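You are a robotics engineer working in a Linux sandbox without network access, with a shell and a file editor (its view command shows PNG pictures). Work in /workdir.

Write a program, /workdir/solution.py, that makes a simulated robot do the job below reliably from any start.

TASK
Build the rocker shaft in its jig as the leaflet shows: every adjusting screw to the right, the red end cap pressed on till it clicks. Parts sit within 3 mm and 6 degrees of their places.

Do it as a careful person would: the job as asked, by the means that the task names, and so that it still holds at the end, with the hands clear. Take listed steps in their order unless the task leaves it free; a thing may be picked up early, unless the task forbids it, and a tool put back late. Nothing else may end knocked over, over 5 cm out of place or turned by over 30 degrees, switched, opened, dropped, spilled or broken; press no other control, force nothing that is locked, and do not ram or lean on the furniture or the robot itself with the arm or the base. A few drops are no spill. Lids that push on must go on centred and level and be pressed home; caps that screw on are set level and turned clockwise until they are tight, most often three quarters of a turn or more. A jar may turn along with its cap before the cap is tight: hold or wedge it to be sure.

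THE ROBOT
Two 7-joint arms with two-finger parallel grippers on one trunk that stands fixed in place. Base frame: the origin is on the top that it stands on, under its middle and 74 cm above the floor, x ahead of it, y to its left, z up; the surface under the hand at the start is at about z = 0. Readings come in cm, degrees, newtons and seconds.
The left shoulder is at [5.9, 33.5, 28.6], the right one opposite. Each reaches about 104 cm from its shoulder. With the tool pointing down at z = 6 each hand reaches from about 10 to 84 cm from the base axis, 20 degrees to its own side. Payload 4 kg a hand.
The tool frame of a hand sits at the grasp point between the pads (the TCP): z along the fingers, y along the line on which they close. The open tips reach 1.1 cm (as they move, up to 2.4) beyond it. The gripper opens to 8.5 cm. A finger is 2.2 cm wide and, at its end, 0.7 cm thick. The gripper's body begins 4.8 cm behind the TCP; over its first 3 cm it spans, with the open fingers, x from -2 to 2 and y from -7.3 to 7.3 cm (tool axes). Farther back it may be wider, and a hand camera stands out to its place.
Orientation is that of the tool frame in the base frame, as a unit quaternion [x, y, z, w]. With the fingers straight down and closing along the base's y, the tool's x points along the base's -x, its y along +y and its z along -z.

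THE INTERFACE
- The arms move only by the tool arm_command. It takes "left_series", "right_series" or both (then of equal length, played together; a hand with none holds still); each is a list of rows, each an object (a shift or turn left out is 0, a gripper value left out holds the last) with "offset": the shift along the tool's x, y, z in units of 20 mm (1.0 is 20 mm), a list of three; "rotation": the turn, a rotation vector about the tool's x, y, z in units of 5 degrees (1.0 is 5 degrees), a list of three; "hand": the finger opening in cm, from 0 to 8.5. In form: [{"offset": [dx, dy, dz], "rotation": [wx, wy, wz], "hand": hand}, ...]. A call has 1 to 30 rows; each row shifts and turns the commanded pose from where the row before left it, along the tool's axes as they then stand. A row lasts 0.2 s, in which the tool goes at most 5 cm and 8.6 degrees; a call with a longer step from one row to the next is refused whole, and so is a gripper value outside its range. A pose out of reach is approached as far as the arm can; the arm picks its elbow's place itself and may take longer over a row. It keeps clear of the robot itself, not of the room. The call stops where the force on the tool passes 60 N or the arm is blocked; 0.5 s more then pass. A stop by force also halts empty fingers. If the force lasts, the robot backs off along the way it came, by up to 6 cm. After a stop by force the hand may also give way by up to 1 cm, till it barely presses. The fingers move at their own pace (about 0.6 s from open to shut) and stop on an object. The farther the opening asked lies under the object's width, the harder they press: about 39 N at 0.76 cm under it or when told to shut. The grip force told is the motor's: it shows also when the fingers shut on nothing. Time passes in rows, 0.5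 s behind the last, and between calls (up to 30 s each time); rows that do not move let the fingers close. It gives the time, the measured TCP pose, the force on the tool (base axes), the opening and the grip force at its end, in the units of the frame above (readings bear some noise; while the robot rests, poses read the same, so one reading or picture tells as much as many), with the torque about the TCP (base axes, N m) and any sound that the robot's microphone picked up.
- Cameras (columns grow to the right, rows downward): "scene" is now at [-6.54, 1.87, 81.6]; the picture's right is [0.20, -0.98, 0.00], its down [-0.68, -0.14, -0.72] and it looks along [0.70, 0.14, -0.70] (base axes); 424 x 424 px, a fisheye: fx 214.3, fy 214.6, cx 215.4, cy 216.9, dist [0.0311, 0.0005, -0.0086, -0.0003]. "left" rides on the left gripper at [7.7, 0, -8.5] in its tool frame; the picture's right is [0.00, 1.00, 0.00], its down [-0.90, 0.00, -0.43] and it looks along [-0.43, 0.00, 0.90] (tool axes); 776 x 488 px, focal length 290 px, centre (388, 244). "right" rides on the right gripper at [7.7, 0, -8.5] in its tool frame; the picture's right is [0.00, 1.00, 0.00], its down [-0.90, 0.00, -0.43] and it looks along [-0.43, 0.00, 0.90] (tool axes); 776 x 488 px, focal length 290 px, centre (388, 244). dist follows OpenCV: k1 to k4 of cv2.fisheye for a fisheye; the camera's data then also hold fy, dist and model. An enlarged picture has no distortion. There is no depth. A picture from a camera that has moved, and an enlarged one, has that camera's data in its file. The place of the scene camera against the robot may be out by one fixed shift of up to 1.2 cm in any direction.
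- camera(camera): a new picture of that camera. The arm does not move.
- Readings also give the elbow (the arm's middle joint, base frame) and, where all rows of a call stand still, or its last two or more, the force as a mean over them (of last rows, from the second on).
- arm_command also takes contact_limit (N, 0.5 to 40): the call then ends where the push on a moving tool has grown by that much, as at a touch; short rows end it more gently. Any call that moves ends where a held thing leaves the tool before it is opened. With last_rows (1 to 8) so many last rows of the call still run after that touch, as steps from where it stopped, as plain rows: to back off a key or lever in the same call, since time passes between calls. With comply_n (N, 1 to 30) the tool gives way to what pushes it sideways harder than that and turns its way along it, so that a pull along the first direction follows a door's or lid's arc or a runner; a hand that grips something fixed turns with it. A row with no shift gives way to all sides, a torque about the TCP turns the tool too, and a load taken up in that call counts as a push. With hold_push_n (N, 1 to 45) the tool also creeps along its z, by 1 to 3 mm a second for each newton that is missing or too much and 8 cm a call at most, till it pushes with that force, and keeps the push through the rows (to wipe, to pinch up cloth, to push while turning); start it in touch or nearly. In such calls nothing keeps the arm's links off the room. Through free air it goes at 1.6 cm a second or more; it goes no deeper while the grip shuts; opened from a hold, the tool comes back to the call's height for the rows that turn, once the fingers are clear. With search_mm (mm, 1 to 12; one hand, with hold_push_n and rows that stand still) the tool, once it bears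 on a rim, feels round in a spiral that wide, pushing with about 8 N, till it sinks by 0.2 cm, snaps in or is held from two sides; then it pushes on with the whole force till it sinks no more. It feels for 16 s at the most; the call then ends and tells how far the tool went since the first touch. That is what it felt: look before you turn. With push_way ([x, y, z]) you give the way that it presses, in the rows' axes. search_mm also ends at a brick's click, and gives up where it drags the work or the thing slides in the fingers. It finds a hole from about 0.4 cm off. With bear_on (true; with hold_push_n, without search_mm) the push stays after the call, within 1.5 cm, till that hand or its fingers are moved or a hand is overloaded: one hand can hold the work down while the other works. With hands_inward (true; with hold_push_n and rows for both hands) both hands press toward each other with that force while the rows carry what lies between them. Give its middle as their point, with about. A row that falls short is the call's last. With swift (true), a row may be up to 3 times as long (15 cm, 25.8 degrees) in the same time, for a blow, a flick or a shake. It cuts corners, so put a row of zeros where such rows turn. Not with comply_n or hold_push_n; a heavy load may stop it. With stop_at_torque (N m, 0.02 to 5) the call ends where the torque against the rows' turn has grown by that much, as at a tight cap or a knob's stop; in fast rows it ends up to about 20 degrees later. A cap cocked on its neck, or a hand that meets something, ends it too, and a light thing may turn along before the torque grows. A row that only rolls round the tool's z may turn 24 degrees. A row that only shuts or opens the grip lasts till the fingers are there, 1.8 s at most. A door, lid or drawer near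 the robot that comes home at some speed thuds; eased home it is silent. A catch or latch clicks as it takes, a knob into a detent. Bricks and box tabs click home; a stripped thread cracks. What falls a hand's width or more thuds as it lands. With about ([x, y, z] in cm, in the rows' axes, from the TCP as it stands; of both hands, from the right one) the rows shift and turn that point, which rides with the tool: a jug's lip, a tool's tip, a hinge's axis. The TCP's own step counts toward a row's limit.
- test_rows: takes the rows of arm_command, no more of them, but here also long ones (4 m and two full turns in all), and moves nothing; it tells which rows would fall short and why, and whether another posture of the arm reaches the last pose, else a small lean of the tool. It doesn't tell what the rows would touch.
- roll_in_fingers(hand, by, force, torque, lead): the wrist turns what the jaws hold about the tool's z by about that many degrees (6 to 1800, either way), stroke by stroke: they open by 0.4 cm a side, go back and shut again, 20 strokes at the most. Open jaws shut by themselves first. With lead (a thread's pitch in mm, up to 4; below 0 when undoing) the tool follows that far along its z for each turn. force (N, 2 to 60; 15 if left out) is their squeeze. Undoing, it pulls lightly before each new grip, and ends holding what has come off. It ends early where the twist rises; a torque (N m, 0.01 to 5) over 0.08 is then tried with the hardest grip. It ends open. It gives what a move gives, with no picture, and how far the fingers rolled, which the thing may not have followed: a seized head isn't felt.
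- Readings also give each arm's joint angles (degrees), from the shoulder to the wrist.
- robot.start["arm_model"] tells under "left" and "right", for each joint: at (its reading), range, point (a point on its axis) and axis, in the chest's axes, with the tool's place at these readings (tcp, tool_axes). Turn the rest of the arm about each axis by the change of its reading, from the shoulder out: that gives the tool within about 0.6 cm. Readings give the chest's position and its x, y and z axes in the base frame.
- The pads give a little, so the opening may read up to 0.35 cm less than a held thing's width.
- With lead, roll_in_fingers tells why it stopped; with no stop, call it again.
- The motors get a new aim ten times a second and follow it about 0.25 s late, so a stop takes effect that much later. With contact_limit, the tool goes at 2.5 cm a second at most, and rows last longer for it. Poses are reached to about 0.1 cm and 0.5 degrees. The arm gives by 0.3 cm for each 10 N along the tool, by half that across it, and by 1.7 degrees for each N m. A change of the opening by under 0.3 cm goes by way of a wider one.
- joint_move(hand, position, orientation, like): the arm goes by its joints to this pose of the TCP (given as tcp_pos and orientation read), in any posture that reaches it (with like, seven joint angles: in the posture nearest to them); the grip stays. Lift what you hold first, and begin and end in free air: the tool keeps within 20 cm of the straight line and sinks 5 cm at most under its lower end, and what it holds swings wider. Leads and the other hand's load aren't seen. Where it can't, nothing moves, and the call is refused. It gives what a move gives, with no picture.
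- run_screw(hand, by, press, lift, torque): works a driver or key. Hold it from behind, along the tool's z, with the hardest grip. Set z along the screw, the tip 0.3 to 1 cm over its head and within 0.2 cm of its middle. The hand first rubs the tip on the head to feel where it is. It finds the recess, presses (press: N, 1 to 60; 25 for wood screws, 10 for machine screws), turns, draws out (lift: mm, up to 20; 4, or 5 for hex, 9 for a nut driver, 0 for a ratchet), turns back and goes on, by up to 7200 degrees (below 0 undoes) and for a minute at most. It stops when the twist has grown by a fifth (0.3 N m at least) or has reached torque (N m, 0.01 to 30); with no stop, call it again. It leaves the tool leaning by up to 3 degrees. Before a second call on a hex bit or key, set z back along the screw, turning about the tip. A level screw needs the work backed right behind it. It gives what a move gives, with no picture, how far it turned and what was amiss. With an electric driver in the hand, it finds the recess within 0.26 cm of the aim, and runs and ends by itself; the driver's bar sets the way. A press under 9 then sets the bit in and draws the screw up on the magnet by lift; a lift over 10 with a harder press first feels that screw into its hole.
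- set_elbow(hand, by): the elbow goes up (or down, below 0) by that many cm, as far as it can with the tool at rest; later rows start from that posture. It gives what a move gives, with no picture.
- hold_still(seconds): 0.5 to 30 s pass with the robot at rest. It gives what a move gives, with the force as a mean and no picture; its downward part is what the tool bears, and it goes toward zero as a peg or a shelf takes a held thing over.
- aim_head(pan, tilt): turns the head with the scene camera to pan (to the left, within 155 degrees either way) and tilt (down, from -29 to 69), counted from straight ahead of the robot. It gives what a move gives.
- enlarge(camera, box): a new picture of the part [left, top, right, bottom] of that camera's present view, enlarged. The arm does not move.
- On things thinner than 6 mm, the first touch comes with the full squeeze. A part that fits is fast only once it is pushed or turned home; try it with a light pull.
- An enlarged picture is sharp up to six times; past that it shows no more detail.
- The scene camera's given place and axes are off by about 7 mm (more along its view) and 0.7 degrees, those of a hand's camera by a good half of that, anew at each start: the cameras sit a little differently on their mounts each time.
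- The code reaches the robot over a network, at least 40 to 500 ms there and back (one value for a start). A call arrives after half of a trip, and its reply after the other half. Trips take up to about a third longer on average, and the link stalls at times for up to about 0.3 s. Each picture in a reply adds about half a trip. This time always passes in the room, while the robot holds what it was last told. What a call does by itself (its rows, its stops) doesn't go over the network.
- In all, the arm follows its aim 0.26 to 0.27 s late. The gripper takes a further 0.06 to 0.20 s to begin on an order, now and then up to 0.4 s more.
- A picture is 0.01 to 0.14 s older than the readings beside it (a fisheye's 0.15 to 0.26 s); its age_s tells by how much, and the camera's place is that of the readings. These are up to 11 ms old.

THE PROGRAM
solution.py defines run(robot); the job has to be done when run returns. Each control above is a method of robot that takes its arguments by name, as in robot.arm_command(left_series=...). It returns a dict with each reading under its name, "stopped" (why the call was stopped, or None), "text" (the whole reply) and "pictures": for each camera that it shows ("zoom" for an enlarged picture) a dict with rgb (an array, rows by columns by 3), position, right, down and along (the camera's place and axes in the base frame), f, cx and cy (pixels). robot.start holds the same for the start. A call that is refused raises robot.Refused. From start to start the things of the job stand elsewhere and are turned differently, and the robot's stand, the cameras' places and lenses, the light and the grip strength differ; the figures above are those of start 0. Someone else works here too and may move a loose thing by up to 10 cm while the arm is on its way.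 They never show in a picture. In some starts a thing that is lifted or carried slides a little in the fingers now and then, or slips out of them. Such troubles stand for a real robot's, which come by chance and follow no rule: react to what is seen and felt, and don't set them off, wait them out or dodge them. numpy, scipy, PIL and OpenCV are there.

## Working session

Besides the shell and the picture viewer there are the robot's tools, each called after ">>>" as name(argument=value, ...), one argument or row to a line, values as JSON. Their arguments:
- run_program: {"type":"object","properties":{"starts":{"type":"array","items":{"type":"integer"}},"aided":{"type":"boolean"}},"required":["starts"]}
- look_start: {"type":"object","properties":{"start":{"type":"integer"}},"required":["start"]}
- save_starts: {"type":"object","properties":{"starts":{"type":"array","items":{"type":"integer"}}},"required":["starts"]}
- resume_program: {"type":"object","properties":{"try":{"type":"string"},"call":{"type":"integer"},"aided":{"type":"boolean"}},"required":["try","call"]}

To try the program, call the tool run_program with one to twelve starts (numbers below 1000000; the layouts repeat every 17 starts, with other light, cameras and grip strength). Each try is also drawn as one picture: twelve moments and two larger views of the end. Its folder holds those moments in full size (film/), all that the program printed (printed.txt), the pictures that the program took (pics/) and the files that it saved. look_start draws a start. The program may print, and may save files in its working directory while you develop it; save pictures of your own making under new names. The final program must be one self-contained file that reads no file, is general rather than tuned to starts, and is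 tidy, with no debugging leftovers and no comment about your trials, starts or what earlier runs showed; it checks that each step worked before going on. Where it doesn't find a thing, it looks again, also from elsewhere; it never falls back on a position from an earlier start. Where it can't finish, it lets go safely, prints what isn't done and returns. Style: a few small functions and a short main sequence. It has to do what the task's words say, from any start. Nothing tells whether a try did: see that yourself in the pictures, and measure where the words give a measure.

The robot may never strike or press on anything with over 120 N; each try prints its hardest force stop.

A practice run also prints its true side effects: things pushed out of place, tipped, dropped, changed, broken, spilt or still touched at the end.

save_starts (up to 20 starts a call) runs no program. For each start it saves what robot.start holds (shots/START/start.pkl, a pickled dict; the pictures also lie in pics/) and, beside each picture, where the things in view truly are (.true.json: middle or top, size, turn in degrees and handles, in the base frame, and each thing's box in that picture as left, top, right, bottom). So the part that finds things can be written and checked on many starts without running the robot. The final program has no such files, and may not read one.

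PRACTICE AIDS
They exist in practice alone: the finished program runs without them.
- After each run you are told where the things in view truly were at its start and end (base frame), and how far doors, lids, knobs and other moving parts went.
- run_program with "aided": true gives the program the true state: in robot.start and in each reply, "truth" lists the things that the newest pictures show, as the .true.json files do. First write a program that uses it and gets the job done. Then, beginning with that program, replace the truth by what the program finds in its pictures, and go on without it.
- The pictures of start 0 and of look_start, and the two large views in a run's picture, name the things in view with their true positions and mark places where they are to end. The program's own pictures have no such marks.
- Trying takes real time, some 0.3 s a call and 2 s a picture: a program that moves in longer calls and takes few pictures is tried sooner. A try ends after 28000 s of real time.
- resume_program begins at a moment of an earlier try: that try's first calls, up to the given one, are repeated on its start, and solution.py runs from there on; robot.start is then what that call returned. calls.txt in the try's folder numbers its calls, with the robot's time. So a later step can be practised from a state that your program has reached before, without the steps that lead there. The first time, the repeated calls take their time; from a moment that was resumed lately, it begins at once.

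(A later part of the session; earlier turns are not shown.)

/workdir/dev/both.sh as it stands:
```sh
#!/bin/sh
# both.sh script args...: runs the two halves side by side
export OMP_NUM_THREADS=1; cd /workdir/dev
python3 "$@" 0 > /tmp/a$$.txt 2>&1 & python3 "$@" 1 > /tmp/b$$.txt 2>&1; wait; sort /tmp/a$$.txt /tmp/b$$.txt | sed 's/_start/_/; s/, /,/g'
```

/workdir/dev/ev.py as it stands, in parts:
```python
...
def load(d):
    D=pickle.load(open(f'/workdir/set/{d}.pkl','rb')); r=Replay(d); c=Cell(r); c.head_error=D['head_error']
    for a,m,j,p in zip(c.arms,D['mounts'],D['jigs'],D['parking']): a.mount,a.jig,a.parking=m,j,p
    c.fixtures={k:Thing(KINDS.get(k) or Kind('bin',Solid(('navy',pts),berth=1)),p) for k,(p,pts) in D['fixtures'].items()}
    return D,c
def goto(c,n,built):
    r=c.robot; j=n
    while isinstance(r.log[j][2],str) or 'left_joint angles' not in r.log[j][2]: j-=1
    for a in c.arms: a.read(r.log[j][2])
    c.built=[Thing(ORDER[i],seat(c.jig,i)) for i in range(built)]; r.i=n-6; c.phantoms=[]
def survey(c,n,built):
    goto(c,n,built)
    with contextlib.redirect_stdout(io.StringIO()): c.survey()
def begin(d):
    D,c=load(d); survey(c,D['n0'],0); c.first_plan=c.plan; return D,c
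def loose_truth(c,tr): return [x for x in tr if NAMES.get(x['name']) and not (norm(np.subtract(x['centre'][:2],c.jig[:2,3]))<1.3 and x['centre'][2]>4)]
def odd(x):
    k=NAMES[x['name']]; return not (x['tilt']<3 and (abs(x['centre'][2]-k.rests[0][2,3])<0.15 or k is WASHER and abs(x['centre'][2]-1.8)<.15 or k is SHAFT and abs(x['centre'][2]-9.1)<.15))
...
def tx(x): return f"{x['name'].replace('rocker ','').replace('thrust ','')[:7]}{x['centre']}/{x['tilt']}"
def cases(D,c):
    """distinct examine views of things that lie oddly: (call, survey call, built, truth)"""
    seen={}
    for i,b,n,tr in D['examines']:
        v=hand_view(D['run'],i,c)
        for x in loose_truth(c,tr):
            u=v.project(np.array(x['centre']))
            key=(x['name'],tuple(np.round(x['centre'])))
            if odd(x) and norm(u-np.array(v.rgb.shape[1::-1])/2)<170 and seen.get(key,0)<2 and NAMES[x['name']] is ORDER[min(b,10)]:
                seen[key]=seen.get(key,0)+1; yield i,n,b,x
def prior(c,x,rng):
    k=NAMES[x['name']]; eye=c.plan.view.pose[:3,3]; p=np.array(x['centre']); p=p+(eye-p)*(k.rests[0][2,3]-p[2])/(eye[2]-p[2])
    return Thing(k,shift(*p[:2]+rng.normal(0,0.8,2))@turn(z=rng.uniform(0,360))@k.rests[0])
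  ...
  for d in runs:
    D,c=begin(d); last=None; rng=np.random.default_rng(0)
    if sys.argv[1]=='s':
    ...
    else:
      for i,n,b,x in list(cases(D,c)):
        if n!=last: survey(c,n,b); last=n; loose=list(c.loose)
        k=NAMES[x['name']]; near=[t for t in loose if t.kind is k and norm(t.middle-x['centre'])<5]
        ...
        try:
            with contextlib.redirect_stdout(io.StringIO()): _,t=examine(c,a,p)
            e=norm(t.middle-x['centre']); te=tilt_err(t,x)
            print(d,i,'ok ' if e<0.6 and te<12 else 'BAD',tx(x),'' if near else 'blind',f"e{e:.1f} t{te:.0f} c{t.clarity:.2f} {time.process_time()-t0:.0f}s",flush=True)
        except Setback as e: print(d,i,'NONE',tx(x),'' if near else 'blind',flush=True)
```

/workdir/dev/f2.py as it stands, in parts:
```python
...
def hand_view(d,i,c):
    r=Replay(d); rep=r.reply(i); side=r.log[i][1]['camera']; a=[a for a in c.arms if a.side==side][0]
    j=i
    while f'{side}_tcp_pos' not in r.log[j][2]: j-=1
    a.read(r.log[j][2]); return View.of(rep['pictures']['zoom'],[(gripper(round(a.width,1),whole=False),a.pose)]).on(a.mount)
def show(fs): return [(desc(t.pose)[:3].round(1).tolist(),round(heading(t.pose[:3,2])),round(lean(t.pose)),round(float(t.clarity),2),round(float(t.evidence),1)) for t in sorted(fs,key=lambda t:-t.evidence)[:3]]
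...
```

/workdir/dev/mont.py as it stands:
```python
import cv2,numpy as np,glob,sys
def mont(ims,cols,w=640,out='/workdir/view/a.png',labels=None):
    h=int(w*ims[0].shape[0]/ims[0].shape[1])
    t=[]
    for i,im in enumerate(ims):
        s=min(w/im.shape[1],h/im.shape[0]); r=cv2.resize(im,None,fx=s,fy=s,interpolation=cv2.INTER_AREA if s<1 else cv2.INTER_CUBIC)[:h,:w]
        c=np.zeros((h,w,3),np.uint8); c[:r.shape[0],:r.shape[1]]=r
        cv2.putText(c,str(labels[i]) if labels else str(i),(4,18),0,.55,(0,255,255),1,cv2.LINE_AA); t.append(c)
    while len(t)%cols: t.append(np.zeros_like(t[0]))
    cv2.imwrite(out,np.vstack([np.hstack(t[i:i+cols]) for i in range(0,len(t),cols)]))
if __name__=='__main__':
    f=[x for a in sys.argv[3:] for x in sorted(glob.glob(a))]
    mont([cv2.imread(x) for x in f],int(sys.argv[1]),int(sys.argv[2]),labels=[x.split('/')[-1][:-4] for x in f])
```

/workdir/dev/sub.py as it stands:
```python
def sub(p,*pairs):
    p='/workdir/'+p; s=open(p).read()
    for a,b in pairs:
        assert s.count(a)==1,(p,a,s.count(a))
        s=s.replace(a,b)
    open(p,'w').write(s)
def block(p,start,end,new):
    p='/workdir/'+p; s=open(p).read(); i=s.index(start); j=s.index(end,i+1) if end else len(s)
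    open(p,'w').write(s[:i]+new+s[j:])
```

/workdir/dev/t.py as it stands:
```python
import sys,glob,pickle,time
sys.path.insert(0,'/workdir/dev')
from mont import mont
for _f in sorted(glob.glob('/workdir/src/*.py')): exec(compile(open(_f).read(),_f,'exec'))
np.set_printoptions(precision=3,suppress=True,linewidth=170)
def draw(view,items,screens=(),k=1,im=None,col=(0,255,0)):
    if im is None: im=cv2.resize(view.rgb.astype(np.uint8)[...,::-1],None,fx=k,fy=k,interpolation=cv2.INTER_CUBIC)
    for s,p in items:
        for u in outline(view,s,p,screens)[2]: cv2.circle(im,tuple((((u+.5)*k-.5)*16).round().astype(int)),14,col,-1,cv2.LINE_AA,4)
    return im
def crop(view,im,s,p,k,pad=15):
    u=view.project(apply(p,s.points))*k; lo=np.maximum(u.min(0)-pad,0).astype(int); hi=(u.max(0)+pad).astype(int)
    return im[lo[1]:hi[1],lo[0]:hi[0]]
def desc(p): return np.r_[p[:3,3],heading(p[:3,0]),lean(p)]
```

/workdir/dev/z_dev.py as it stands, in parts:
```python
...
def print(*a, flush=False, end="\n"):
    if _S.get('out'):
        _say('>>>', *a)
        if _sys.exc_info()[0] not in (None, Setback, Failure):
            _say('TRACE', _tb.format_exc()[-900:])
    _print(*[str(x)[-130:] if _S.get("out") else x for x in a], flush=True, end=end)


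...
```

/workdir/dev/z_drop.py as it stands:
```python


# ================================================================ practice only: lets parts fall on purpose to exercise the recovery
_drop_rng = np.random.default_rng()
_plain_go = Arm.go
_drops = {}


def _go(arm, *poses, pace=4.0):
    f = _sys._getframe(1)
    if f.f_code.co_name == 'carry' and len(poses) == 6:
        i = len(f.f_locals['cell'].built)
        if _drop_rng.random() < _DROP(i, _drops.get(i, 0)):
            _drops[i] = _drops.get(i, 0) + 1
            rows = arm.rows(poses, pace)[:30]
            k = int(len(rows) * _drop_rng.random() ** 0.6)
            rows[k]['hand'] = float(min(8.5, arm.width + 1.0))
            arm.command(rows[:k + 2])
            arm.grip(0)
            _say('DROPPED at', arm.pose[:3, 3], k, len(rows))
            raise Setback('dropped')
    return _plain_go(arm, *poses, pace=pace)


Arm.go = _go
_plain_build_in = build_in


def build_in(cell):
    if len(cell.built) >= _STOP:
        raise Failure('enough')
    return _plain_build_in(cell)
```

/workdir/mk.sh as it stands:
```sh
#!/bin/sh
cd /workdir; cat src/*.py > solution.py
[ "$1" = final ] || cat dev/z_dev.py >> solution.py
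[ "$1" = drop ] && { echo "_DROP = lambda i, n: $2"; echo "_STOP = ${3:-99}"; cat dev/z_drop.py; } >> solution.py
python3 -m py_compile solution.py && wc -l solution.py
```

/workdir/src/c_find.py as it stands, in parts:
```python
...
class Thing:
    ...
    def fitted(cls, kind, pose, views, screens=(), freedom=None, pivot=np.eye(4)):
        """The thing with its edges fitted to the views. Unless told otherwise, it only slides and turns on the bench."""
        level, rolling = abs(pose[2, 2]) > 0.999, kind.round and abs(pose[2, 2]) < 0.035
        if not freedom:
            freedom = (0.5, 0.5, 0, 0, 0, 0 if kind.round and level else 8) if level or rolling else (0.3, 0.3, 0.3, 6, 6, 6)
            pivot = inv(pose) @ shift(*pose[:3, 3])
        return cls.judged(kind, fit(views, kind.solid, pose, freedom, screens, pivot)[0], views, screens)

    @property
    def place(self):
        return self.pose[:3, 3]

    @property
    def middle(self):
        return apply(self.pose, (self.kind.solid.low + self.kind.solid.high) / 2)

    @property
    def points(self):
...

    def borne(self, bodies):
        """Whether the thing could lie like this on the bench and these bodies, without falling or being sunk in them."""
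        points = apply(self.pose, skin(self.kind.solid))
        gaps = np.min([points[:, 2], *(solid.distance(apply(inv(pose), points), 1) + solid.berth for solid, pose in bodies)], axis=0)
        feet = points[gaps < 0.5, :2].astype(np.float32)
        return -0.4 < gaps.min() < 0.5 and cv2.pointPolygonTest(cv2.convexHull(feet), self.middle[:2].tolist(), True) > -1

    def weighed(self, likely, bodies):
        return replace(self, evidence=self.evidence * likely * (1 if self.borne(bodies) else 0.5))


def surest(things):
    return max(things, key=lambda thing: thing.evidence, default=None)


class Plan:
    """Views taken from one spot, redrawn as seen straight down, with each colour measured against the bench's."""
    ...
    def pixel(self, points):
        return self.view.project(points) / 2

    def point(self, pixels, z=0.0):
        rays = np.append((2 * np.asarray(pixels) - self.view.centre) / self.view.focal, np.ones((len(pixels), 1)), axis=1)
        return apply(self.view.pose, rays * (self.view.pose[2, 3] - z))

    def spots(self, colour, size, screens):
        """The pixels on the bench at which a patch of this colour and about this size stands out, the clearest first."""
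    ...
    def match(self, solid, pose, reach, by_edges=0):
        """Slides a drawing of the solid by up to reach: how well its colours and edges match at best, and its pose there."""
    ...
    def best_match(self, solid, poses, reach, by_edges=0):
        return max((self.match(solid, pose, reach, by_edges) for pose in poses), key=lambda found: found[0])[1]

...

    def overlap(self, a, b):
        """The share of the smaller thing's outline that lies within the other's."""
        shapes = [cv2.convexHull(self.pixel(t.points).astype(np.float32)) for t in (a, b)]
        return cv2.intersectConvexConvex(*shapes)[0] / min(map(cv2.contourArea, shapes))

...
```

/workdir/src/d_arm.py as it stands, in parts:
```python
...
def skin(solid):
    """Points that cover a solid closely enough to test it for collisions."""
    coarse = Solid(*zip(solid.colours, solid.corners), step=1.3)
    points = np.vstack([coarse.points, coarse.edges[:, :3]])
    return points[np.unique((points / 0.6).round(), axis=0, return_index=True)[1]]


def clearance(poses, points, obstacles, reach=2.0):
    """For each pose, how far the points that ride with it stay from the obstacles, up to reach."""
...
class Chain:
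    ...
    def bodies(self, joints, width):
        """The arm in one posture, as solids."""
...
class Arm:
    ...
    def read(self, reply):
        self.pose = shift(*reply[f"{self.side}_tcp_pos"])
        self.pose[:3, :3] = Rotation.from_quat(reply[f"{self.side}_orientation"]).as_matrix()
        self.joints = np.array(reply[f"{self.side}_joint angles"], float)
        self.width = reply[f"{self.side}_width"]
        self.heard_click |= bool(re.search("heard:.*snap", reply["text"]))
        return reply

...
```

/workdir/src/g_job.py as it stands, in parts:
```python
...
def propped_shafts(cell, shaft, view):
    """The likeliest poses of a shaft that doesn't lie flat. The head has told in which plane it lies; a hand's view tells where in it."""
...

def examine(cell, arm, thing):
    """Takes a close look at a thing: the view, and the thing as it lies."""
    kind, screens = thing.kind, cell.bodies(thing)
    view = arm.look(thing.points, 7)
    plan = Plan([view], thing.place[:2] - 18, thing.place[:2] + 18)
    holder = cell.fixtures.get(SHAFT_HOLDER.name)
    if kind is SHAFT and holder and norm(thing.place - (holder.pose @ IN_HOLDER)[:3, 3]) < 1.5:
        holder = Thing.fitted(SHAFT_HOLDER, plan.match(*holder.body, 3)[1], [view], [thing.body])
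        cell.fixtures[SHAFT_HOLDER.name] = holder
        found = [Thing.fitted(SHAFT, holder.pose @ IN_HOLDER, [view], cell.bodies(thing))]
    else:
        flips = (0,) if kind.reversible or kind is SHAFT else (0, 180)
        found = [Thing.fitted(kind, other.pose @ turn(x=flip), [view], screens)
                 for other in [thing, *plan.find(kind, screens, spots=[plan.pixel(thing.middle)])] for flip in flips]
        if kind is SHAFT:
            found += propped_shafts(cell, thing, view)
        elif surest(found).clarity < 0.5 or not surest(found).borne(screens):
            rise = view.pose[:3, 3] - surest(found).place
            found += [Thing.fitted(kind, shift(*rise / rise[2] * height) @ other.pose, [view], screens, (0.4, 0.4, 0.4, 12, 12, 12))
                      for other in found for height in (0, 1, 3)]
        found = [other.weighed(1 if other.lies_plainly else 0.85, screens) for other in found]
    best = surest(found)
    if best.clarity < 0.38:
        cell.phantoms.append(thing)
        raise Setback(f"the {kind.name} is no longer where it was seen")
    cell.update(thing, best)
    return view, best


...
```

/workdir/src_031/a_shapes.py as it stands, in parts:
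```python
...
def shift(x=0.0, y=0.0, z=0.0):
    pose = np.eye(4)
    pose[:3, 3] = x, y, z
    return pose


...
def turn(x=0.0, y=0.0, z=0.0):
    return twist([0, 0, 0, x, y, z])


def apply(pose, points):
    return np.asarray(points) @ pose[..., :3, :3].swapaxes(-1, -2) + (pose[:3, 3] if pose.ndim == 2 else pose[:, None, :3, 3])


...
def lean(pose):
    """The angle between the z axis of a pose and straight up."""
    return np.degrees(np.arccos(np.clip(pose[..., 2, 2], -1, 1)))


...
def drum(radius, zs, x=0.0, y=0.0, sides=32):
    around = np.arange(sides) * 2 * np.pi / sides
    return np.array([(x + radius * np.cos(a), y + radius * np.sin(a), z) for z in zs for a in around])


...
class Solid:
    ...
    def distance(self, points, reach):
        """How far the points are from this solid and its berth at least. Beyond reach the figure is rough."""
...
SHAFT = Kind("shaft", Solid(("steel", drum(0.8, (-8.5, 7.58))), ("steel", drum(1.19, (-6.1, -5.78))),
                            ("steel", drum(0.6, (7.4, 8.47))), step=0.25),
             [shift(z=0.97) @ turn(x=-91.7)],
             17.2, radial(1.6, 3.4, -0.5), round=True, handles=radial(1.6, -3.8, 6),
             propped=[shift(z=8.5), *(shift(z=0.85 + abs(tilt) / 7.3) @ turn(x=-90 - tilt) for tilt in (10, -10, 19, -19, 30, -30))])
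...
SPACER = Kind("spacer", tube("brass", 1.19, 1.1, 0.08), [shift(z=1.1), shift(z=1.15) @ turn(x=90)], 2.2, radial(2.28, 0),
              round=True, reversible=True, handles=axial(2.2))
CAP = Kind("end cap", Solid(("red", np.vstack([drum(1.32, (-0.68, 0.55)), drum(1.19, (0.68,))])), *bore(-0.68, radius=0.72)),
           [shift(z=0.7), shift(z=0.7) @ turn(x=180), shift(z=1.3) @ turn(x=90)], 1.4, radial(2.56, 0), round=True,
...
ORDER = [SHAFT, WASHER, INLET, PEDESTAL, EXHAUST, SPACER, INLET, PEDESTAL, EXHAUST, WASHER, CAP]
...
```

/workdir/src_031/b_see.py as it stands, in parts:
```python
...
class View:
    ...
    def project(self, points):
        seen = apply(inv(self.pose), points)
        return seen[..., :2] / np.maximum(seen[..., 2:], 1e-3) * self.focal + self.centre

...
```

```bash
cd /workdir; cat /tmp/bash_jobs.1000/eb8c03589696/rc /tmp/bash_jobs.1000/eb8c03589696/stderr; cat /tmp/bash_jobs.1000/eb8c03589696/stdout; ./mk.sh final; cp -r src src_031
```

```text
0

real	14m32.076s
user	24m57.027s
sys	0m12.909s
81
024_70 507 NONE pedesta[23.1,11.1,1.6]/18 
027_95 376 NONE spacer [4.4,63.2,1.2]/90 
027_96 394 BAD pedesta[44.3,-7.5,1.7]/180  e0.8 t0 c0.52 1s
027_97 343 NONE spacer [31.1,14.6,1.2]/90 
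024_74 295 ok  exhaust[27.1,-19.6,0.8]/180  e0.1 t0 c0.59 2s
024_74 298 ok  exhaust[27.1,-19.6,0.8]/180  e0.1 t0 c0.70 1s
024_74 334 ok  exhaust[27.9,-29.0,1.3]/90  e0.1 t1 c0.63 2s
024_74 366 ok  exhaust[27.4,-29.0,1.3]/90  e0.1 t3 c0.58 2s
027_96 249 ok  spacer [27.4,14.3,1.2]/90  e0.1 t0 c0.49 1s
027_96 253 ok  spacer [27.4,14.3,1.2]/90  e0.1 t0 c0.54 0s
027_97 351 ok  spacer [31.1,14.6,1.2]/90  e0.1 t0 c0.54 0s
027_97 379 ok  inlet r[26.0,54.1,1.3]/90  e0.1 t0 c0.56 2s
027_97 382 ok  inlet r[26.0,54.1,1.3]/90  e0.2 t0 c0.50 2s
027_97 458 ok  exhaust[-1.4,9.5,0.8]/180  e0.2 t0 c0.57 2s
027_97 460 ok  exhaust[-1.4,9.5,0.8]/180  e0.1 t0 c0.57 2s
027_97 487 ok  exhaust[15.5,18.7,1.3]/90  e0.1 t2 c0.62 2s
027_97 600 ok  end cap[32.8,-8.9,0.7]/180  e0.1 t0 c0.56 1s
027_97 607 ok  end cap[32.8,-8.9,0.7]/180  e0.1 t0 c0.66 1s
027_97 640 ok  end cap[27.1,-15.5,1.3]/90  e0.1 t0 c0.59 1s
027_97 644 ok  end cap[27.1,-15.5,1.3]/90  e0.2 t0 c0.56 0s
027_97 719 ok  end cap[28.2,-17.8,0.7]/180  e0.0 t0 c0.57 0s
027_97 725 ok  end cap[28.2,-17.8,0.7]/180  e0.1 t0 c0.65 0s
027_97 753 ok  end cap[25.7,-17.8,0.7]/180  e0.1 t0 c0.57 0s
027_97 759 ok  end cap[25.7,-17.8,0.7]/180  e0.1 t0 c0.66 1s
027_97 798 ok  end cap[26.3,-16.2,1.3]/90  e0.2 t0 c0.51 0s
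027_97 801 ok  end cap[26.3,-16.2,1.3]/90  e0.1 t0 c0.53 1s
027_97 832 ok  end cap[27.5,-16.3,0.7]/180  e0.0 t0 c0.57 0s
027_97 838 ok  end cap[27.5,-16.3,0.7]/180  e0.0 t0 c0.65 1s
027_97 870 ok  end cap[26.7,-15.3,1.3]/90  e0.1 t0 c0.61 1s
1635 solution.py
```

```bash
cd /workdir/dev && cat > q8.py <<'E'
"""q8.py RUN:call ... : candidates of examine"""
from ev import *
import t as T
ims=[]
for a in sys.argv[1:]:
    d,i0=a.split(':'); d=d.replace('_','_start'); D,c=begin(d)
    for i,b,n,tr in D['examines']:
        if i!=int(i0): continue
        survey(c,n,b); k=ORDER[b]; v=hand_view(d,i,c)
        x=min([x for x in loose_truth(c,tr) if NAMES[x['name']] is k],key=lambda x:norm(v.project(np.array(x['centre']))-[388,244]))
        near=[t for t in c.loose if t.kind is k and norm(t.middle-x['centre'])<5]; p=near[0] if near else prior(c,x,np.random.default_rng(0))
        got=[]; old=T.surest; T.surest=lambda f:(got.append(list(f)),old(got[-1]))[1]
        arm=c.arms[0]; arm.look=lambda *k:v
        try:
            with contextlib.redirect_stdout(io.StringIO()): examine(c,arm,p)
        except Setback as e: pass
        T.surest=old
        print(a,tx(x),'prior',show([p]),'\n  first',show(got[0]),'\n  last',show(got[-1]),[t.borne(c.bodies(p)) for t in sorted(got[-1],key=lambda t:-t.evidence)[:3]])
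        t=old(got[-1]); im=draw(v,[t.body],c.bodies(p)); im=draw(v,[f.body for f in c.fixtures.values() if 'holder' in f.kind.name],im=im,col=(0,0,255)); ims.append(im)
mont(ims,2,600)
E
OMP_NUM_THREADS=1 python3 q8.py 024_70:507 027_95:376 027_96:394 027_97:343
```

```text
024_70:507 pedesta[23.1, 11.1, 1.6]/18 prior [([23.8, 11.0, 1.0], 0, 0, 0.48, 5.1)] 
  first [([23.7, 11.0, 1.0], 0, 0, 0.35, 3.7), ([23.6, 10.9, 1.0], 0, 0, 0.34, 3.6)] 
  last [([23.7, 11.0, 0.9], -87, 4, 0.37, 3.8), ([23.7, 11.0, 0.9], -86, 3, 0.37, 3.8), ([23.7, 11.0, 1.0], 0, 0, 0.35, 3.7)] [True, True, True]
027_95:376 spacer [4.4, 63.2, 1.2]/90 prior [([4.7, 63.0, 1.1], 0, 0, 0.39, 3.8)] 
  first [([4.5, 62.8, 1.1], 0, 0, 0.23, -0.4)] 
  last [([5.4, 62.0, 3.9], -104, 7, 0.29, 0.4), ([4.5, 62.8, 1.1], -68, 6, 0.27, 0.4), ([4.7, 62.6, 2.0], -45, 9, 0.26, 0.1)] [np.False_, True, np.False_]
027_96:394 pedesta[44.3, -7.5, 1.7]/180 prior [([45.5, -7.8, 1.0], 0, 0, 0.46, 6.6)] 
  first [([44.6, -8.0, 1.0], 0, 0, 0.52, 8.8), ([45.6, -7.8, 1.0], 0, 0, 0.25, 0.0)] 
  last [([44.6, -8.0, 1.0], 0, 0, 0.52, 8.8), ([45.6, -7.8, 1.0], 0, 0, 0.25, 0.0)] [True, np.False_]
027_97:343 spacer [31.1, 14.6, 1.2]/90 prior [([31.1, 14.4, 1.1], 0, 0, 0.41, 3.0)] 
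  first [([31.1, 14.7, 1.1], 0, 0, 0.26, 0.2)] 
  last [([31.2, 14.8, 1.0], 76, 9, 0.3, 1.0), ([31.3, 15.0, 1.7], 79, 10, 0.27, 0.4), ([31.1, 14.7, 1.1], 0, 0, 0.26, 0.2)] [True, True, True]
```

View /workdir/view/a.png

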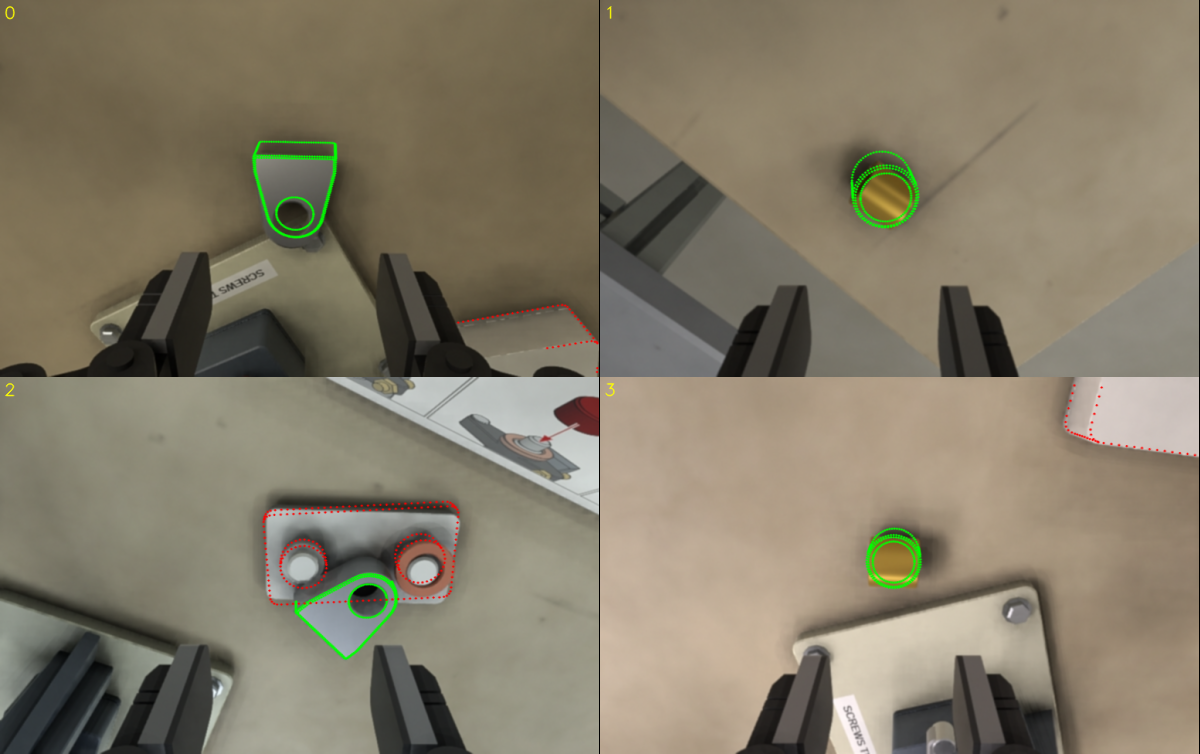

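```bash
cd /workdir/dev && cat > q9.py <<'E'
from ev import *
for d,i,p in ('027_start95',376,(4.7,63,1.1)),('027_start97',343,(31.1,14.4,1.1)):
    D,c=load(d); v=hand_view(d,i,c); p=np.array(p); pl=Plan([v],p[:2]-18,p[:2]+18); k=SPACER
    for y in range(0,180,15):
        q=shift(*p[:2])@turn(z=y)@k.rests[1]; s,q=pl.match(k.solid,q,2.1,2); t=Thing.fitted(k,q,[v],())
        print(y,round(s,2),round(pl.match(k.solid,q,0.2)[0],2),show([t]))
E
OMP_NUM_THREADS=1 python3 q9.py; sed -n '/def find(self/,/return found/p' ../src/c_find.py
```

```text
0 1.93 0.78 [([4.4, 62.8, 1.2], -84, 90, 0.28, 0.7)]
15 1.91 0.76 [([4.3, 62.8, 1.2], -80, 90, 0.28, 0.6)]
30 1.51 0.72 [([4.4, 62.8, 1.2], -70, 90, 0.26, 0.2)]
45 1.06 0.66 [([4.5, 62.9, 1.2], -44, 90, 0.22, -0.5)]
60 1.0 0.71 [([4.6, 63.1, 1.2], -29, 90, 0.25, 0.1)]
75 1.11 0.73 [([4.5, 63.0, 1.2], -1, 90, 0.32, 1.3)]
90 1.74 0.82 [([4.4, 63.1, 1.2], 8, 90, 0.48, 4.6)]
105 1.73 0.8 [([4.4, 63.1, 1.1], 9, 90, 0.48, 4.5)]
120 1.37 0.69 [([4.4, 63.0, 1.2], 19, 90, 0.37, 2.4)]
135 0.96 0.6 [([4.5, 62.8, 1.2], 44, 90, 0.24, -0.1)]
150 1.18 0.58 [([4.5, 62.7, 1.2], 58, 90, 0.26, 0.3)]
165 1.39 0.68 [([4.5, 62.8, 1.2], 79, 90, 0.25, 0.0)]
0 1.74 0.78 [([31.2, 15.0, 1.2], -102, 90, 0.32, 1.5)]
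15 1.22 0.66 [([31.5, 15.0, 1.2], -74, 90, 0.28, 0.5)]
30 1.09 0.66 [([31.0, 15.1, 1.2], -56, 90, 0.21, -0.9)]
45 1.21 0.7 [([31.1, 14.9, 1.2], -29, 90, 0.32, 1.4)]
60 1.59 0.8 [([31.1, 14.6, 1.2], -20, 90, 0.42, 2.3)]
75 1.44 0.86 [([31.1, 14.6, 1.2], -18, 90, 0.43, 2.5)]
90 1.2 0.74 [([31.1, 14.7, 1.2], -16, 90, 0.43, 2.4)]
105 0.95 0.68 [([31.4, 15.0, 1.1], 15, 90, 0.23, -0.4)]
120 1.04 0.56 [([31.6, 15.1, 1.2], 30, 90, 0.24, -0.1)]
135 1.29 0.72 [([31.4, 15.0, 1.2], 48, 90, 0.27, 0.3)]
150 1.72 0.79 [([31.2, 15.0, 1.2], 69, 90, 0.32, 1.5)]
165 1.97 0.8 [([31.2, 15.0, 1.2], 74, 90, 0.33, 1.7)]
    def find(self, kind, screens, upright=False, spots=None):
        """Whatever could be a thing of this kind, upright or in any of the ways in which it can lie."""
        if spots is None:
            spots = self.spots(*(kind.patch or (kind.solid.colours[0], 4)), screens)[:15]
        found, tried = [], []
        rests = [rest for rest in [*kind.rests, *kind.propped]
                 if (lean(rest) < 1 or not upright) and Thing(kind, rest).points[:, 2].max() < 0.5 * self.view.pose[2, 3]]
        for spot, rest in product(spots, rests):
            middle = Thing(kind, rest).middle
            x, y, _ = self.point([spot], middle[2])[0]
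            yaws = [0] if kind.round and abs(rest[2, 2]) > 0.9 else range(0, 360, 15)
            poses = [shift(x, y) @ turn(z=yaw) @ shift(*-middle[:2]) @ rest for yaw in yaws]
            pose = self.best_match(kind.solid, poses, 1.5 + kind.length / 4, by_edges=2 * (kind.length < 8))
            if kind.length > 10:
                pose = self.best_match(kind.solid, [pose @ turn(*yaw * pose[2, :3]) for yaw in range(-8, 9, 2)], 3)
            match = self.match(kind.solid, pose, 0.2)[0]
            if match > 0.1 and not any(np.allclose(pose, other, atol=0.2) for other in tried):
                tried.append(pose)
                thing = Thing.fitted(kind, pose, self.sharpest, screens)
                likely = min(match / 0.6, 1) * (1 if thing.lies_plainly else 0.85)
                if thing.clarity > 0.33 and thing.evidence * likely > 0.7:
                    found.append(thing.weighed(likely, screens))
        return found
```

```bash
cd /workdir/dev && python3 - <<'E'
from sub import *
block('src/c_find.py',"    def find(self, kind","    def overlap(",'''    def guesses(self, kind, spot, upright=False, sectors=1):
        """Rough poses for a thing at this spot: the best for each way in which it can lie and each sector of headings."""
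        for rest in [*kind.rests, *kind.propped]:
            if (lean(rest) < 1 or not upright) and Thing(kind, rest).points[:, 2].max() < 0.5 * self.view.pose[2, 3]:
                middle = Thing(kind, rest).middle
                x, y, _ = self.point([spot], middle[2])[0]
                for yaws in [[0]] if kind.round and abs(rest[2, 2]) > 0.9 else np.arange(0, 360, 15).reshape(sectors, -1):
                    poses = [shift(x, y) @ turn(z=yaw) @ shift(*-middle[:2]) @ rest for yaw in yaws]
                    pose = self.best_match(kind.solid, poses, 1.5 + kind.length / 4, by_edges=2 * (kind.length < 8))
                    if kind.length > 10:
                        pose = self.best_match(kind.solid, [pose @ turn(*yaw * pose[2, :3]) for yaw in range(-8, 9, 2)], 3)
                    yield pose

    def find(self, kind, screens, upright=False):
        """Whatever could be a thing of this kind, upright or in any of the ways in which it can lie."""
        found, tried = [], []
        for spot in self.spots(*(kind.patch or (kind.solid.colours[0], 4)), screens)[:15]:
            for pose in self.guesses(kind, spot, upright):
                match = self.match(kind.solid, pose, 0.2)[0]
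                if match > 0.15 and not any(np.allclose(pose, other, atol=0.2) for other in tried):
                    tried.append(pose)
                    thing = Thing.fitted(kind, pose, self.sharpest, screens)
                    if thing.clarity > 0.33 and thing.evidence * min(match / 0.6, 1) > 0.7:
                        found.append(thing.weighed(screens, min(match / 0.6, 1)))
        return found

''')
block('src/c_find.py',"    @property\n    def lies_plainly","def surest",'''    def borne(self, bodies):
        """Whether the thing could lie like this on the bench and these bodies, without falling or being sunk in them."""
        points = apply(self.pose, skin(self.kind.solid))
        raised = np.c_[points[:, :2], np.maximum(points[:, 2], 0.38)]  # so that a thin plate under the thing counts
        gaps = np.min([points[:, 2], *(solid.distance(apply(inv(pose), raised), 1) + solid.berth for solid, pose in bodies)], axis=0)
        feet = points[gaps < 0.5, :2].astype(np.float32)
        return -0.35 < gaps.min() < 0.5 and cv2.pointPolygonTest(cv2.convexHull(feet), self.middle[:2].tolist(), True) > -1

    def weighed(self, bodies, likely=1.0):
        """The thing with less evidence if it lies in an unusual way, or in one that nothing bears."""
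        usual = min(lean(self.pose), abs(lean(self.pose) - lean(self.kind.rests[0]))) < 0.01
        return replace(self, evidence=self.evidence * likely * (1 if usual else 0.85) * (1 if self.borne(bodies) else 0.5))


''')
block('src/g_job.py',"""        flips = (0,)""","""    best = surest(found)
    if best.clarity""","""        poses = [thing.pose, *plan.guesses(kind, plan.pixel(thing.middle), sectors=1 if kind is SHAFT else 6)]
        found = [Thing.fitted(kind, pose, [view], screens) for pose in poses]
        found += propped_shafts(cell, thing, view) if kind is SHAFT else propped_parts(found, view, screens, cell.rng)
        found = [other.weighed(screens) for other in found]
""")
sub('src/g_job.py',('''def examine(''','''def propped_parts(found, view, screens, rng):
    """Poses that look like the best of those found on the bench, but in which the part is tipped or lies on something."""
    best = sorted(found, key=lambda thing: -thing.evidence)[:3]
    rise, plain = view.pose[:3, 3] - best[0].place, best[0].pose
    poses = [shift(*rise / rise[2] * height) @ thing.pose @ turn(*rng.normal(0, 10, 3)) for thing in best for height in np.arange(10) / 3]
    fits = [Thing.fitted(best[0].kind, pose, [view], screens, (0.4, 0.4, 0.4, 12, 12, 12)) for pose in poses]
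    return [thing for thing in fits if abs(thing.place[2] - plain[2, 3]) > 0.45 or norm(thing.pose[2, :3] - plain[2, :3]) > 0.12]


def examine('''))
E
grep -n "spots=" ../src/*.py
python3 - <<'E'
s=open('/workdir/dev/ev.py').read()
s=s.replace("def cases(D,c):","def cases(D,c,plain=False):").replace("if odd(x) and norm(u","if odd(x)!=plain and NAMES[x['name']] is not SHAFT and norm(u").replace("list(cases(D,c))","list(cases(D,c,sys.argv[1]=='p'))")
s=s.replace("""    D,c=begin(d); last=None""","""    D,c=load(d)
    if sys.argv[1]!='s' and not list(cases(D,c,sys.argv[1]=='p')): continue
    D,c=begin(d); last=None""")
s=s.replace("if n!=last: survey(c,n,b); last=n; loose=list(c.loose)","""if sys.argv[1]=='p': goto(c,n,b); loose=[Thing(NAMES[x['name']],shift(*x['centre'])@shift(*rng.normal(0,.5,2))@turn(z=rng.uniform(0,360)))]
        elif n!=last: survey(c,n,b); last=n; loose=list(c.loose)""")
s=s.replace("""f"e{e:.1f} t{te:.0f} c""","""f"e{e:.1f} z{t.place[2]:.2f} t{te:.0f} c""")
open('/workdir/dev/ev.py','w').write(s)
E
time ./both.sh ev.py e > ../view/e_new.txt; grep -c " ok " ../view/e_new.txt; grep -v " ok " ../view/e_new.txt; grep "70 507\|95 376\|96 394\|97 343\|95 627" ../view/e_new.txt
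```

```text
44
027_97 600 BAD end cap[32.8,-8.9,0.7]/180  e0.2 z0.59 t177 c0.52 2s
024_70 507 ok  pedesta[23.1,11.1,1.6]/18  e0.3 z1.95 t6 c0.42 4s
027_95 376 ok  spacer [4.4,63.2,1.2]/90  e0.2 z0.99 t1 c0.49 2s
027_95 627 ok  pedesta[69.3,37.5,1.6]/90  e0.1 z1.40 t1 c0.59 4s
027_96 394 ok  pedesta[44.3,-7.5,1.7]/180  e0.2 z1.49 t1 c0.59 4s
027_97 343 ok  spacer [31.1,14.6,1.2]/90  e0.1 z1.15 t0 c0.43 2s
real	7m12.129s
user	10m4.025s
sys	0m7.713s
```

```bash
cd /workdir/dev && python3 - <<'E'
from sub import *
block('src/g_job.py',"def propped_parts(","def examine(",'''def propped_parts(found, view, screens, rng):
    """Poses that look like the best of those found on the bench, but in which the part is tipped or lies on something."""
    fits, rise = found, view.pose[:3, 3] - surest(found).place
    for heights, wobble in (np.arange(8) * 0.45, 10), ((-0.4, 0, 0.4), 3):
        fits = [Thing.fitted(thing.kind, shift(*rise / rise[2] * height) @ thing.pose @ turn(*rng.normal(0, wobble, 3)), [view], screens,
                             (0.4, 0.4, 0.4, 12, 12, 12)) for thing in sorted(fits, key=lambda thing: -thing.evidence)[:3] for height in heights]
    return [thing for thing in fits if all(norm((thing.pose - plain.pose)[2] * [1, 1, 1, 0.27]) > 0.12 for plain in found)]


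''')
s=open('ev.py').read()
s=s.replace("""            with contextlib.redirect_stdout(io.StringIO()): _,t=examine(c,a,p)
""","""            got=[]; old=T.surest; T.surest=lambda f:(got.append(list(f)),old(got[-1]))[1]
            with contextlib.redirect_stdout(io.StringIO()): _,t=examine(c,a,p)
            T.surest=old; rival=max([o.evidence for o in got[-1] if abs(lean(o.pose)-lean(t.pose))>5 or abs(o.place[2]-t.place[2])>0.4]+[0])/t.evidence
""").replace("""c{t.clarity:.2f} {time.process_time()-t0:.0f}s",flush""","""c{t.clarity:.2f} rival {rival:.2f} {time.process_time()-t0:.0f}s",flush""")
open('ev.py','w').write(s)
E
(./both.sh ev.py e > ../view/e_new.txt; ./both.sh ev.py p > ../view/e_plain.txt) ; for f in e_new e_plain; do grep -c " ok " ../view/$f.txt; grep -v " ok " ../view/$f.txt;  grep "rival \(0.[789]\|1\)" ../view/$f.txt; done; grep "70 507" ../view/e_new.txt
```

```text
Still running in the background as job /tmp/bash_jobs.1000/d50093d34050 (pid 9544).
```

```bash
cat /tmp/bash_jobs.1000/d50093d34050/stdout /tmp/bash_jobs.1000/d50093d34050/stderr | cut -c1-130
```

```text
45
024_70 385 ok  pedesta[59.2,5.5,1.6]/90 blind e0.2 z1.61 t5 c0.39 rival 1.00 4s
024_70 444 ok  pedesta[13.1,29.2,1.0]/180  e0.1 z1.00 t0 c0.52 rival 0.78 4s
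024_74 295 ok  exhaust[27.1,-19.6,0.8]/180  e0.1 z0.80 t0 c0.58 rival 0.84 8s
024_84 235 ok  inlet r[41.2,15.2,0.8]/180  e0.1 z0.80 t0 c0.56 rival 0.71 8s
027_96 394 ok  pedesta[44.3,-7.5,1.7]/180  e0.2 z1.56 t1 c0.59 rival 0.79 4s
027_97 343 ok  spacer [31.1,14.6,1.2]/90  e0.5 z1.63 t2 c0.47 rival 0.76 2s
027_97 600 ok  end cap[32.8,-8.9,0.7]/180  e0.1 z0.70 t0 c0.56 rival 0.96 2s
027_97 607 ok  end cap[32.8,-8.9,0.7]/180  e0.1 z0.70 t0 c0.66 rival 0.81 2s
027_97 640 ok  end cap[27.1,-15.5,1.3]/90  e0.2 z1.14 t0 c0.60 rival 0.88 2s
027_97 719 ok  end cap[28.2,-17.8,0.7]/180  e0.0 z0.70 t0 c0.56 rival 0.99 2s
027_97 725 ok  end cap[28.2,-17.8,0.7]/180  e0.1 z0.70 t0 c0.65 rival 0.76 2s
027_97 753 ok  end cap[25.7,-17.8,0.7]/180  e0.1 z0.70 t0 c0.57 rival 0.95 2s
027_97 759 ok  end cap[25.7,-17.8,0.7]/180  e0.1 z0.70 t0 c0.65 rival 0.74 2s
027_97 798 ok  end cap[26.3,-16.2,1.3]/90  e0.4 z0.98 t0 c0.52 rival 0.99 2s
027_97 832 ok  end cap[27.5,-16.3,0.7]/180  e0.0 z0.70 t0 c0.57 rival 0.93 2s
027_97 838 ok  end cap[27.5,-16.3,0.7]/180  e0.0 z0.70 t0 c0.65 rival 0.74 2s
116
                                                                     ~~~~~~~~~~~~~^^^^^^^^^^^^^^^^^^^^^^^^^^^^^^^^
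                                                                 ~~~^^^^^^^^^
                                                                 ~~~^^^^^^^^^
                                                                 ~~~^^^^^^^^^
                                                        ~~~~~~~^^^^^^^
                                           ~~~~~~^^^^^^^
    fits,rise = found,view.pose[:3,3] - surest(found).place
    found += propped_shafts(cell,thing,view) if kind is SHAFT else propped_parts(found,view,screens,cell.rng)
    got=[]; old=T.surest; T.surest=lambda f:(got.append(list(f)),old(got[-1]))[1]
    got=[]; old=T.surest; T.surest=lambda f:(got.append(list(f)),old(got[-1]))[1]
    got=[]; old=T.surest; T.surest=lambda f:(got.append(list(f)),old(got[-1]))[1]
    with contextlib.redirect_stdout(io.StringIO()): _,t=examine(c,a,p)
  File "/workdir/dev/ev.py",line 67,in <lambda>
  File "/workdir/dev/ev.py",line 67,in <lambda>
  File "/workdir/dev/ev.py",line 67,in <lambda>
  File "/workdir/dev/ev.py",line 68,in <module>
  File "/workdir/src/g_job.py",line 112,in examine
  File "/workdir/src/g_job.py",line 92,in propped_parts
  File "z_dev",line 73,in g
  [Previous line repeated 993 more times]
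027_97 403 NONE inlet r[27.2,45.3,0.8]/0 
RecursionError: maximum recursion depth exceeded
Traceback (most recent call last):
019_17 281 ok  washer[35.2,-22.0,1.8]/0  e0.1 z1.80 t0 c0.53 rival 0.87 2s
021_63 314 ok  washer[44.4,-12.6,1.8]/0  e0.1 z1.80 t0 c0.50 rival 0.92 2s
021_66 212 ok  inlet r[31.2,33.4,0.8]/0  e0.1 z0.80 t0 c0.51 rival 0.71 8s
021_66 232 ok  pedesta[27.6,41.6,1.0]/0  e0.0 z1.00 t0 c0.40 rival 0.99 4s
022_73 187 ok  spacer [29.4,9.1,1.1]/0  e0.1 z1.10 t0 c0.53 rival 0.85 2s
022_73 256 ok  pedesta[21.1,-28.7,1.0]/0  e0.1 z1.00 t0 c0.46 rival 0.90 4s
024_70 319 ok  exhaust[11.2,-18.7,0.8]/0  e0.6 z1.24 t1 c0.51 rival 0.90 8s
027_96 171 ok  pedesta[42.8,9.2,1.0]/0  e0.0 z1.00 t0 c0.42 rival 0.82 4s
027_96 285 ok  spacer [20.2,20.0,1.1]/0  e0.1 z1.10 t0 c0.54 rival 0.79 2s
027_97 242 ok  exhaust[24.0,-10.3,0.8]/0  e0.1 z0.80 t0 c0.56 rival 0.79 8s
024_70 507 ok  pedesta[23.1,11.1,1.6]/18  e0.1 z1.86 t3 c0.45 rival 0.58 4s
```

```bash
cd /workdir/dev && python3 - <<'E'
from sub import *
block('src/g_job.py',"def propped_parts(","def examine(",'''def propped_parts(found, view, screens, rng):
    """Poses that look like the best of those found on the bench, but in which the part leans or lies on something."""
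    def touches(thing, gap):
        return clearance(thing.pose[None], skin(thing.kind.solid), screens, gap) < gap

    fits, rise = found, view.pose[:3, 3] - surest(found).place
    if not touches(surest(found), 2.5):
        return []
    for heights, wobble in (np.arange(8) * 0.45, 10), ((-0.4, 0, 0.4), 3):
        fits = [Thing.fitted(thing.kind, shift(*rise / rise[2] * height) @ thing.pose @ turn(*rng.normal(0, wobble, 3)), [view], screens,
                             (0.4, 0.4, 0.4, 12, 12, 12)) for thing in sorted(fits, key=lambda thing: -thing.evidence)[:3] for height in heights]
    return [replace(thing, evidence=0.85 * thing.evidence) for thing in fits
            if touches(thing, 0.5) and all(norm((thing.pose - plain.pose)[2] * [1, 1, 1, 0.27]) > 0.12 for plain in found)]


''')
sub('src/c_find.py',("(1 if usual else 0.85)","(1 if usual else 0.9)"))
sub('src/a_shapes.py',("np.vstack([drum(1.32, (-0.68, 0.55)), drum(1.19, (0.68,))])","np.vstack([drum(1.26, (-0.68,)), drum(1.32, (-0.62, 0.55)), drum(1.19, (0.68,))])"))
s=open('ev.py').read()
s=s.replace("except Setback as e: print(d,i,'NONE'","except Setback as e: T.surest=old; print(d,i,'NONE'")
open('ev.py','w').write(s)
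E
export OMP_NUM_THREADS=1; python3 q8.py 027_97:403 021_66:232 024_70:385 027_96:171 > /tmp/q8.txt & python3 ev.py e 027_start97 | grep "end cap\|spacer"; wait; cat /tmp/q8.txt; grep "^\[40[0-9]" ../runs/027_start97/dev.txt | cut -c1-140
```

```text
027_start97 343 ok  spacer [31.1, 14.6, 1.2]/90  e0.1 z1.15 t0 c0.43 rival 0.29 2s
027_start97 351 ok  spacer [31.1, 14.6, 1.2]/90  e0.1 z1.15 t0 c0.54 rival 0.30 2s
027_start97 600 ok  end cap[32.8, -8.9, 0.7]/180  e0.1 z0.70 t0 c0.61 rival 0.50 0s
027_start97 607 ok  end cap[32.8, -8.9, 0.7]/180  e0.1 z0.70 t0 c0.64 rival 0.74 0s
027_start97 640 ok  end cap[27.1, -15.5, 1.3]/90  e0.1 z1.30 t0 c0.56 rival 0.32 1s
027_start97 644 ok  end cap[27.1, -15.5, 1.3]/90  e0.2 z1.30 t0 c0.49 rival 0.17 0s
027_start97 719 ok  end cap[28.2, -17.8, 0.7]/180  e0.0 z0.70 t0 c0.61 rival 0.52 1s
027_start97 725 ok  end cap[28.2, -17.8, 0.7]/180  e0.1 z0.70 t0 c0.64 rival 0.72 1s
027_start97 753 ok  end cap[25.7, -17.8, 0.7]/180  e0.1 z0.70 t0 c0.61 rival 0.49 1s
027_start97 759 ok  end cap[25.7, -17.8, 0.7]/180  e0.1 z0.70 t0 c0.64 rival 0.72 1s
027_start97 798 ok  end cap[26.3, -16.2, 1.3]/90  e0.2 z1.30 t0 c0.49 rival 0.15 0s
027_start97 801 ok  end cap[26.3, -16.2, 1.3]/90  e0.2 z1.30 t0 c0.64 rival 0.12 0s
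027_start97 832 ok  end cap[27.5, -16.3, 0.7]/180  e0.0 z0.70 t0 c0.62 rival 0.49 0s
027_start97 838 ok  end cap[27.5, -16.3, 0.7]/180  e0.1 z0.70 t0 c0.64 rival 0.72 1s
027_start97 870 ok  end cap[26.7, -15.3, 1.3]/90  e0.1 z1.30 t0 c0.64 rival 0.66 0s
027_97:403 inlet r[27.2, 45.3, 0.8]/0 prior [([27.3, 45.9, 0.8], 0, 0, 0.53, 18.8)] 
  first [([27.4, 45.7, 0.8], 0, 0, 0.52, 15.1), ([27.4, 45.9, 0.8], -28, 180, 0.35, 5.4), ([27.4, 45.7, 0.8], 0, 0, 0.34, 5.4)] 
  last [([27.4, 45.7, 0.8], 0, 0, 0.52, 15.1), ([27.4, 45.7, 0.8], 0, 0, 0.34, 5.4), ([27.4, 45.9, 0.8], -28, 180, 0.35, 4.9)] [np.False_, np.False_, np.False_]
021_66:232 pedesta[27.6, 41.6, 1.0]/0 prior [([27.8, 40.8, 1.0], 0, 0, 0.63, 16.5)] 
  first [([27.6, 40.8, 1.0], 0, 0, 0.4, 5.2), ([27.6, 40.8, 1.0], 0, 0, 0.4, 5.2), ([27.6, 40.8, 1.0], 0, 0, 0.4, 5.2)] 
  last [([27.6, 40.8, 1.0], 0, 0, 0.4, 5.2), ([27.6, 40.8, 1.0], 0, 0, 0.4, 5.2), ([27.6, 40.8, 1.0], 0, 0, 0.4, 5.2)] [np.False_, np.False_, np.False_]
024_70:385 pedesta[59.2, 5.5, 1.6]/90 prior [([59.8, 5.4, 1.0], 0, 0, 1.0, 0.0)] 
  first [([59.0, 6.2, 1.7], -162, 88, 0.44, 4.2), ([59.5, 4.6, 1.4], 19, 92, 0.38, 3.1), ([59.3, 5.4, 3.1], -162, 88, 0.42, 2.9)] 
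  last [([59.0, 6.2, 1.7], -162, 88, 0.44, 3.8), ([59.5, 4.6, 1.4], 19, 92, 0.38, 2.8), ([59.3, 5.4, 3.1], -162, 88, 0.42, 2.6)] [np.False_, np.False_, np.False_]
027_96:171 pedesta[42.8, 9.2, 1.0]/0 prior [([42.3, 8.6, 1.0], 0, 0, 0.64, 16.4)] 
  first [([42.4, 8.5, 1.0], 0, 0, 0.43, 6.9), ([42.4, 8.5, 1.0], 0, 0, 0.43, 6.9), ([43.1, 9.3, 2.9], -121, 95, 0.29, 1.3)] 
  last [([42.4, 8.5, 1.0], 0, 0, 0.43, 6.9), ([42.4, 8.5, 1.0], 0, 0, 0.43, 6.9), ([43.1, 9.3, 2.9], -121, 95, 0.29, 1.2)] [np.False_, np.False_, np.False_]
[400 768s] survey ['jig', 'wall', 'leaflet', 'bin', 'shaft holder', 'washer holder'] inl[27 46  1] ped[ 34 -33   1] exh[-1  9  1] end[32 -8 
[400 768s] choose_job l cost 4.7 lean 20>20 w2.55 z9 q[-42  26   3 117 -10  56 -14] (0.4)
[403 779s] examine inlet rocker [27.38 45.72  0.8  66.36  0.  ] c0.52 TRUE [27.2, 45.3, 0.8] 66.0 0 (0.9)
[403 779s] choose_job l cost 4.7 lean 20>20 w2.55 z9 q[-42  26   3 117 -10  56 -15] (0.2)
```

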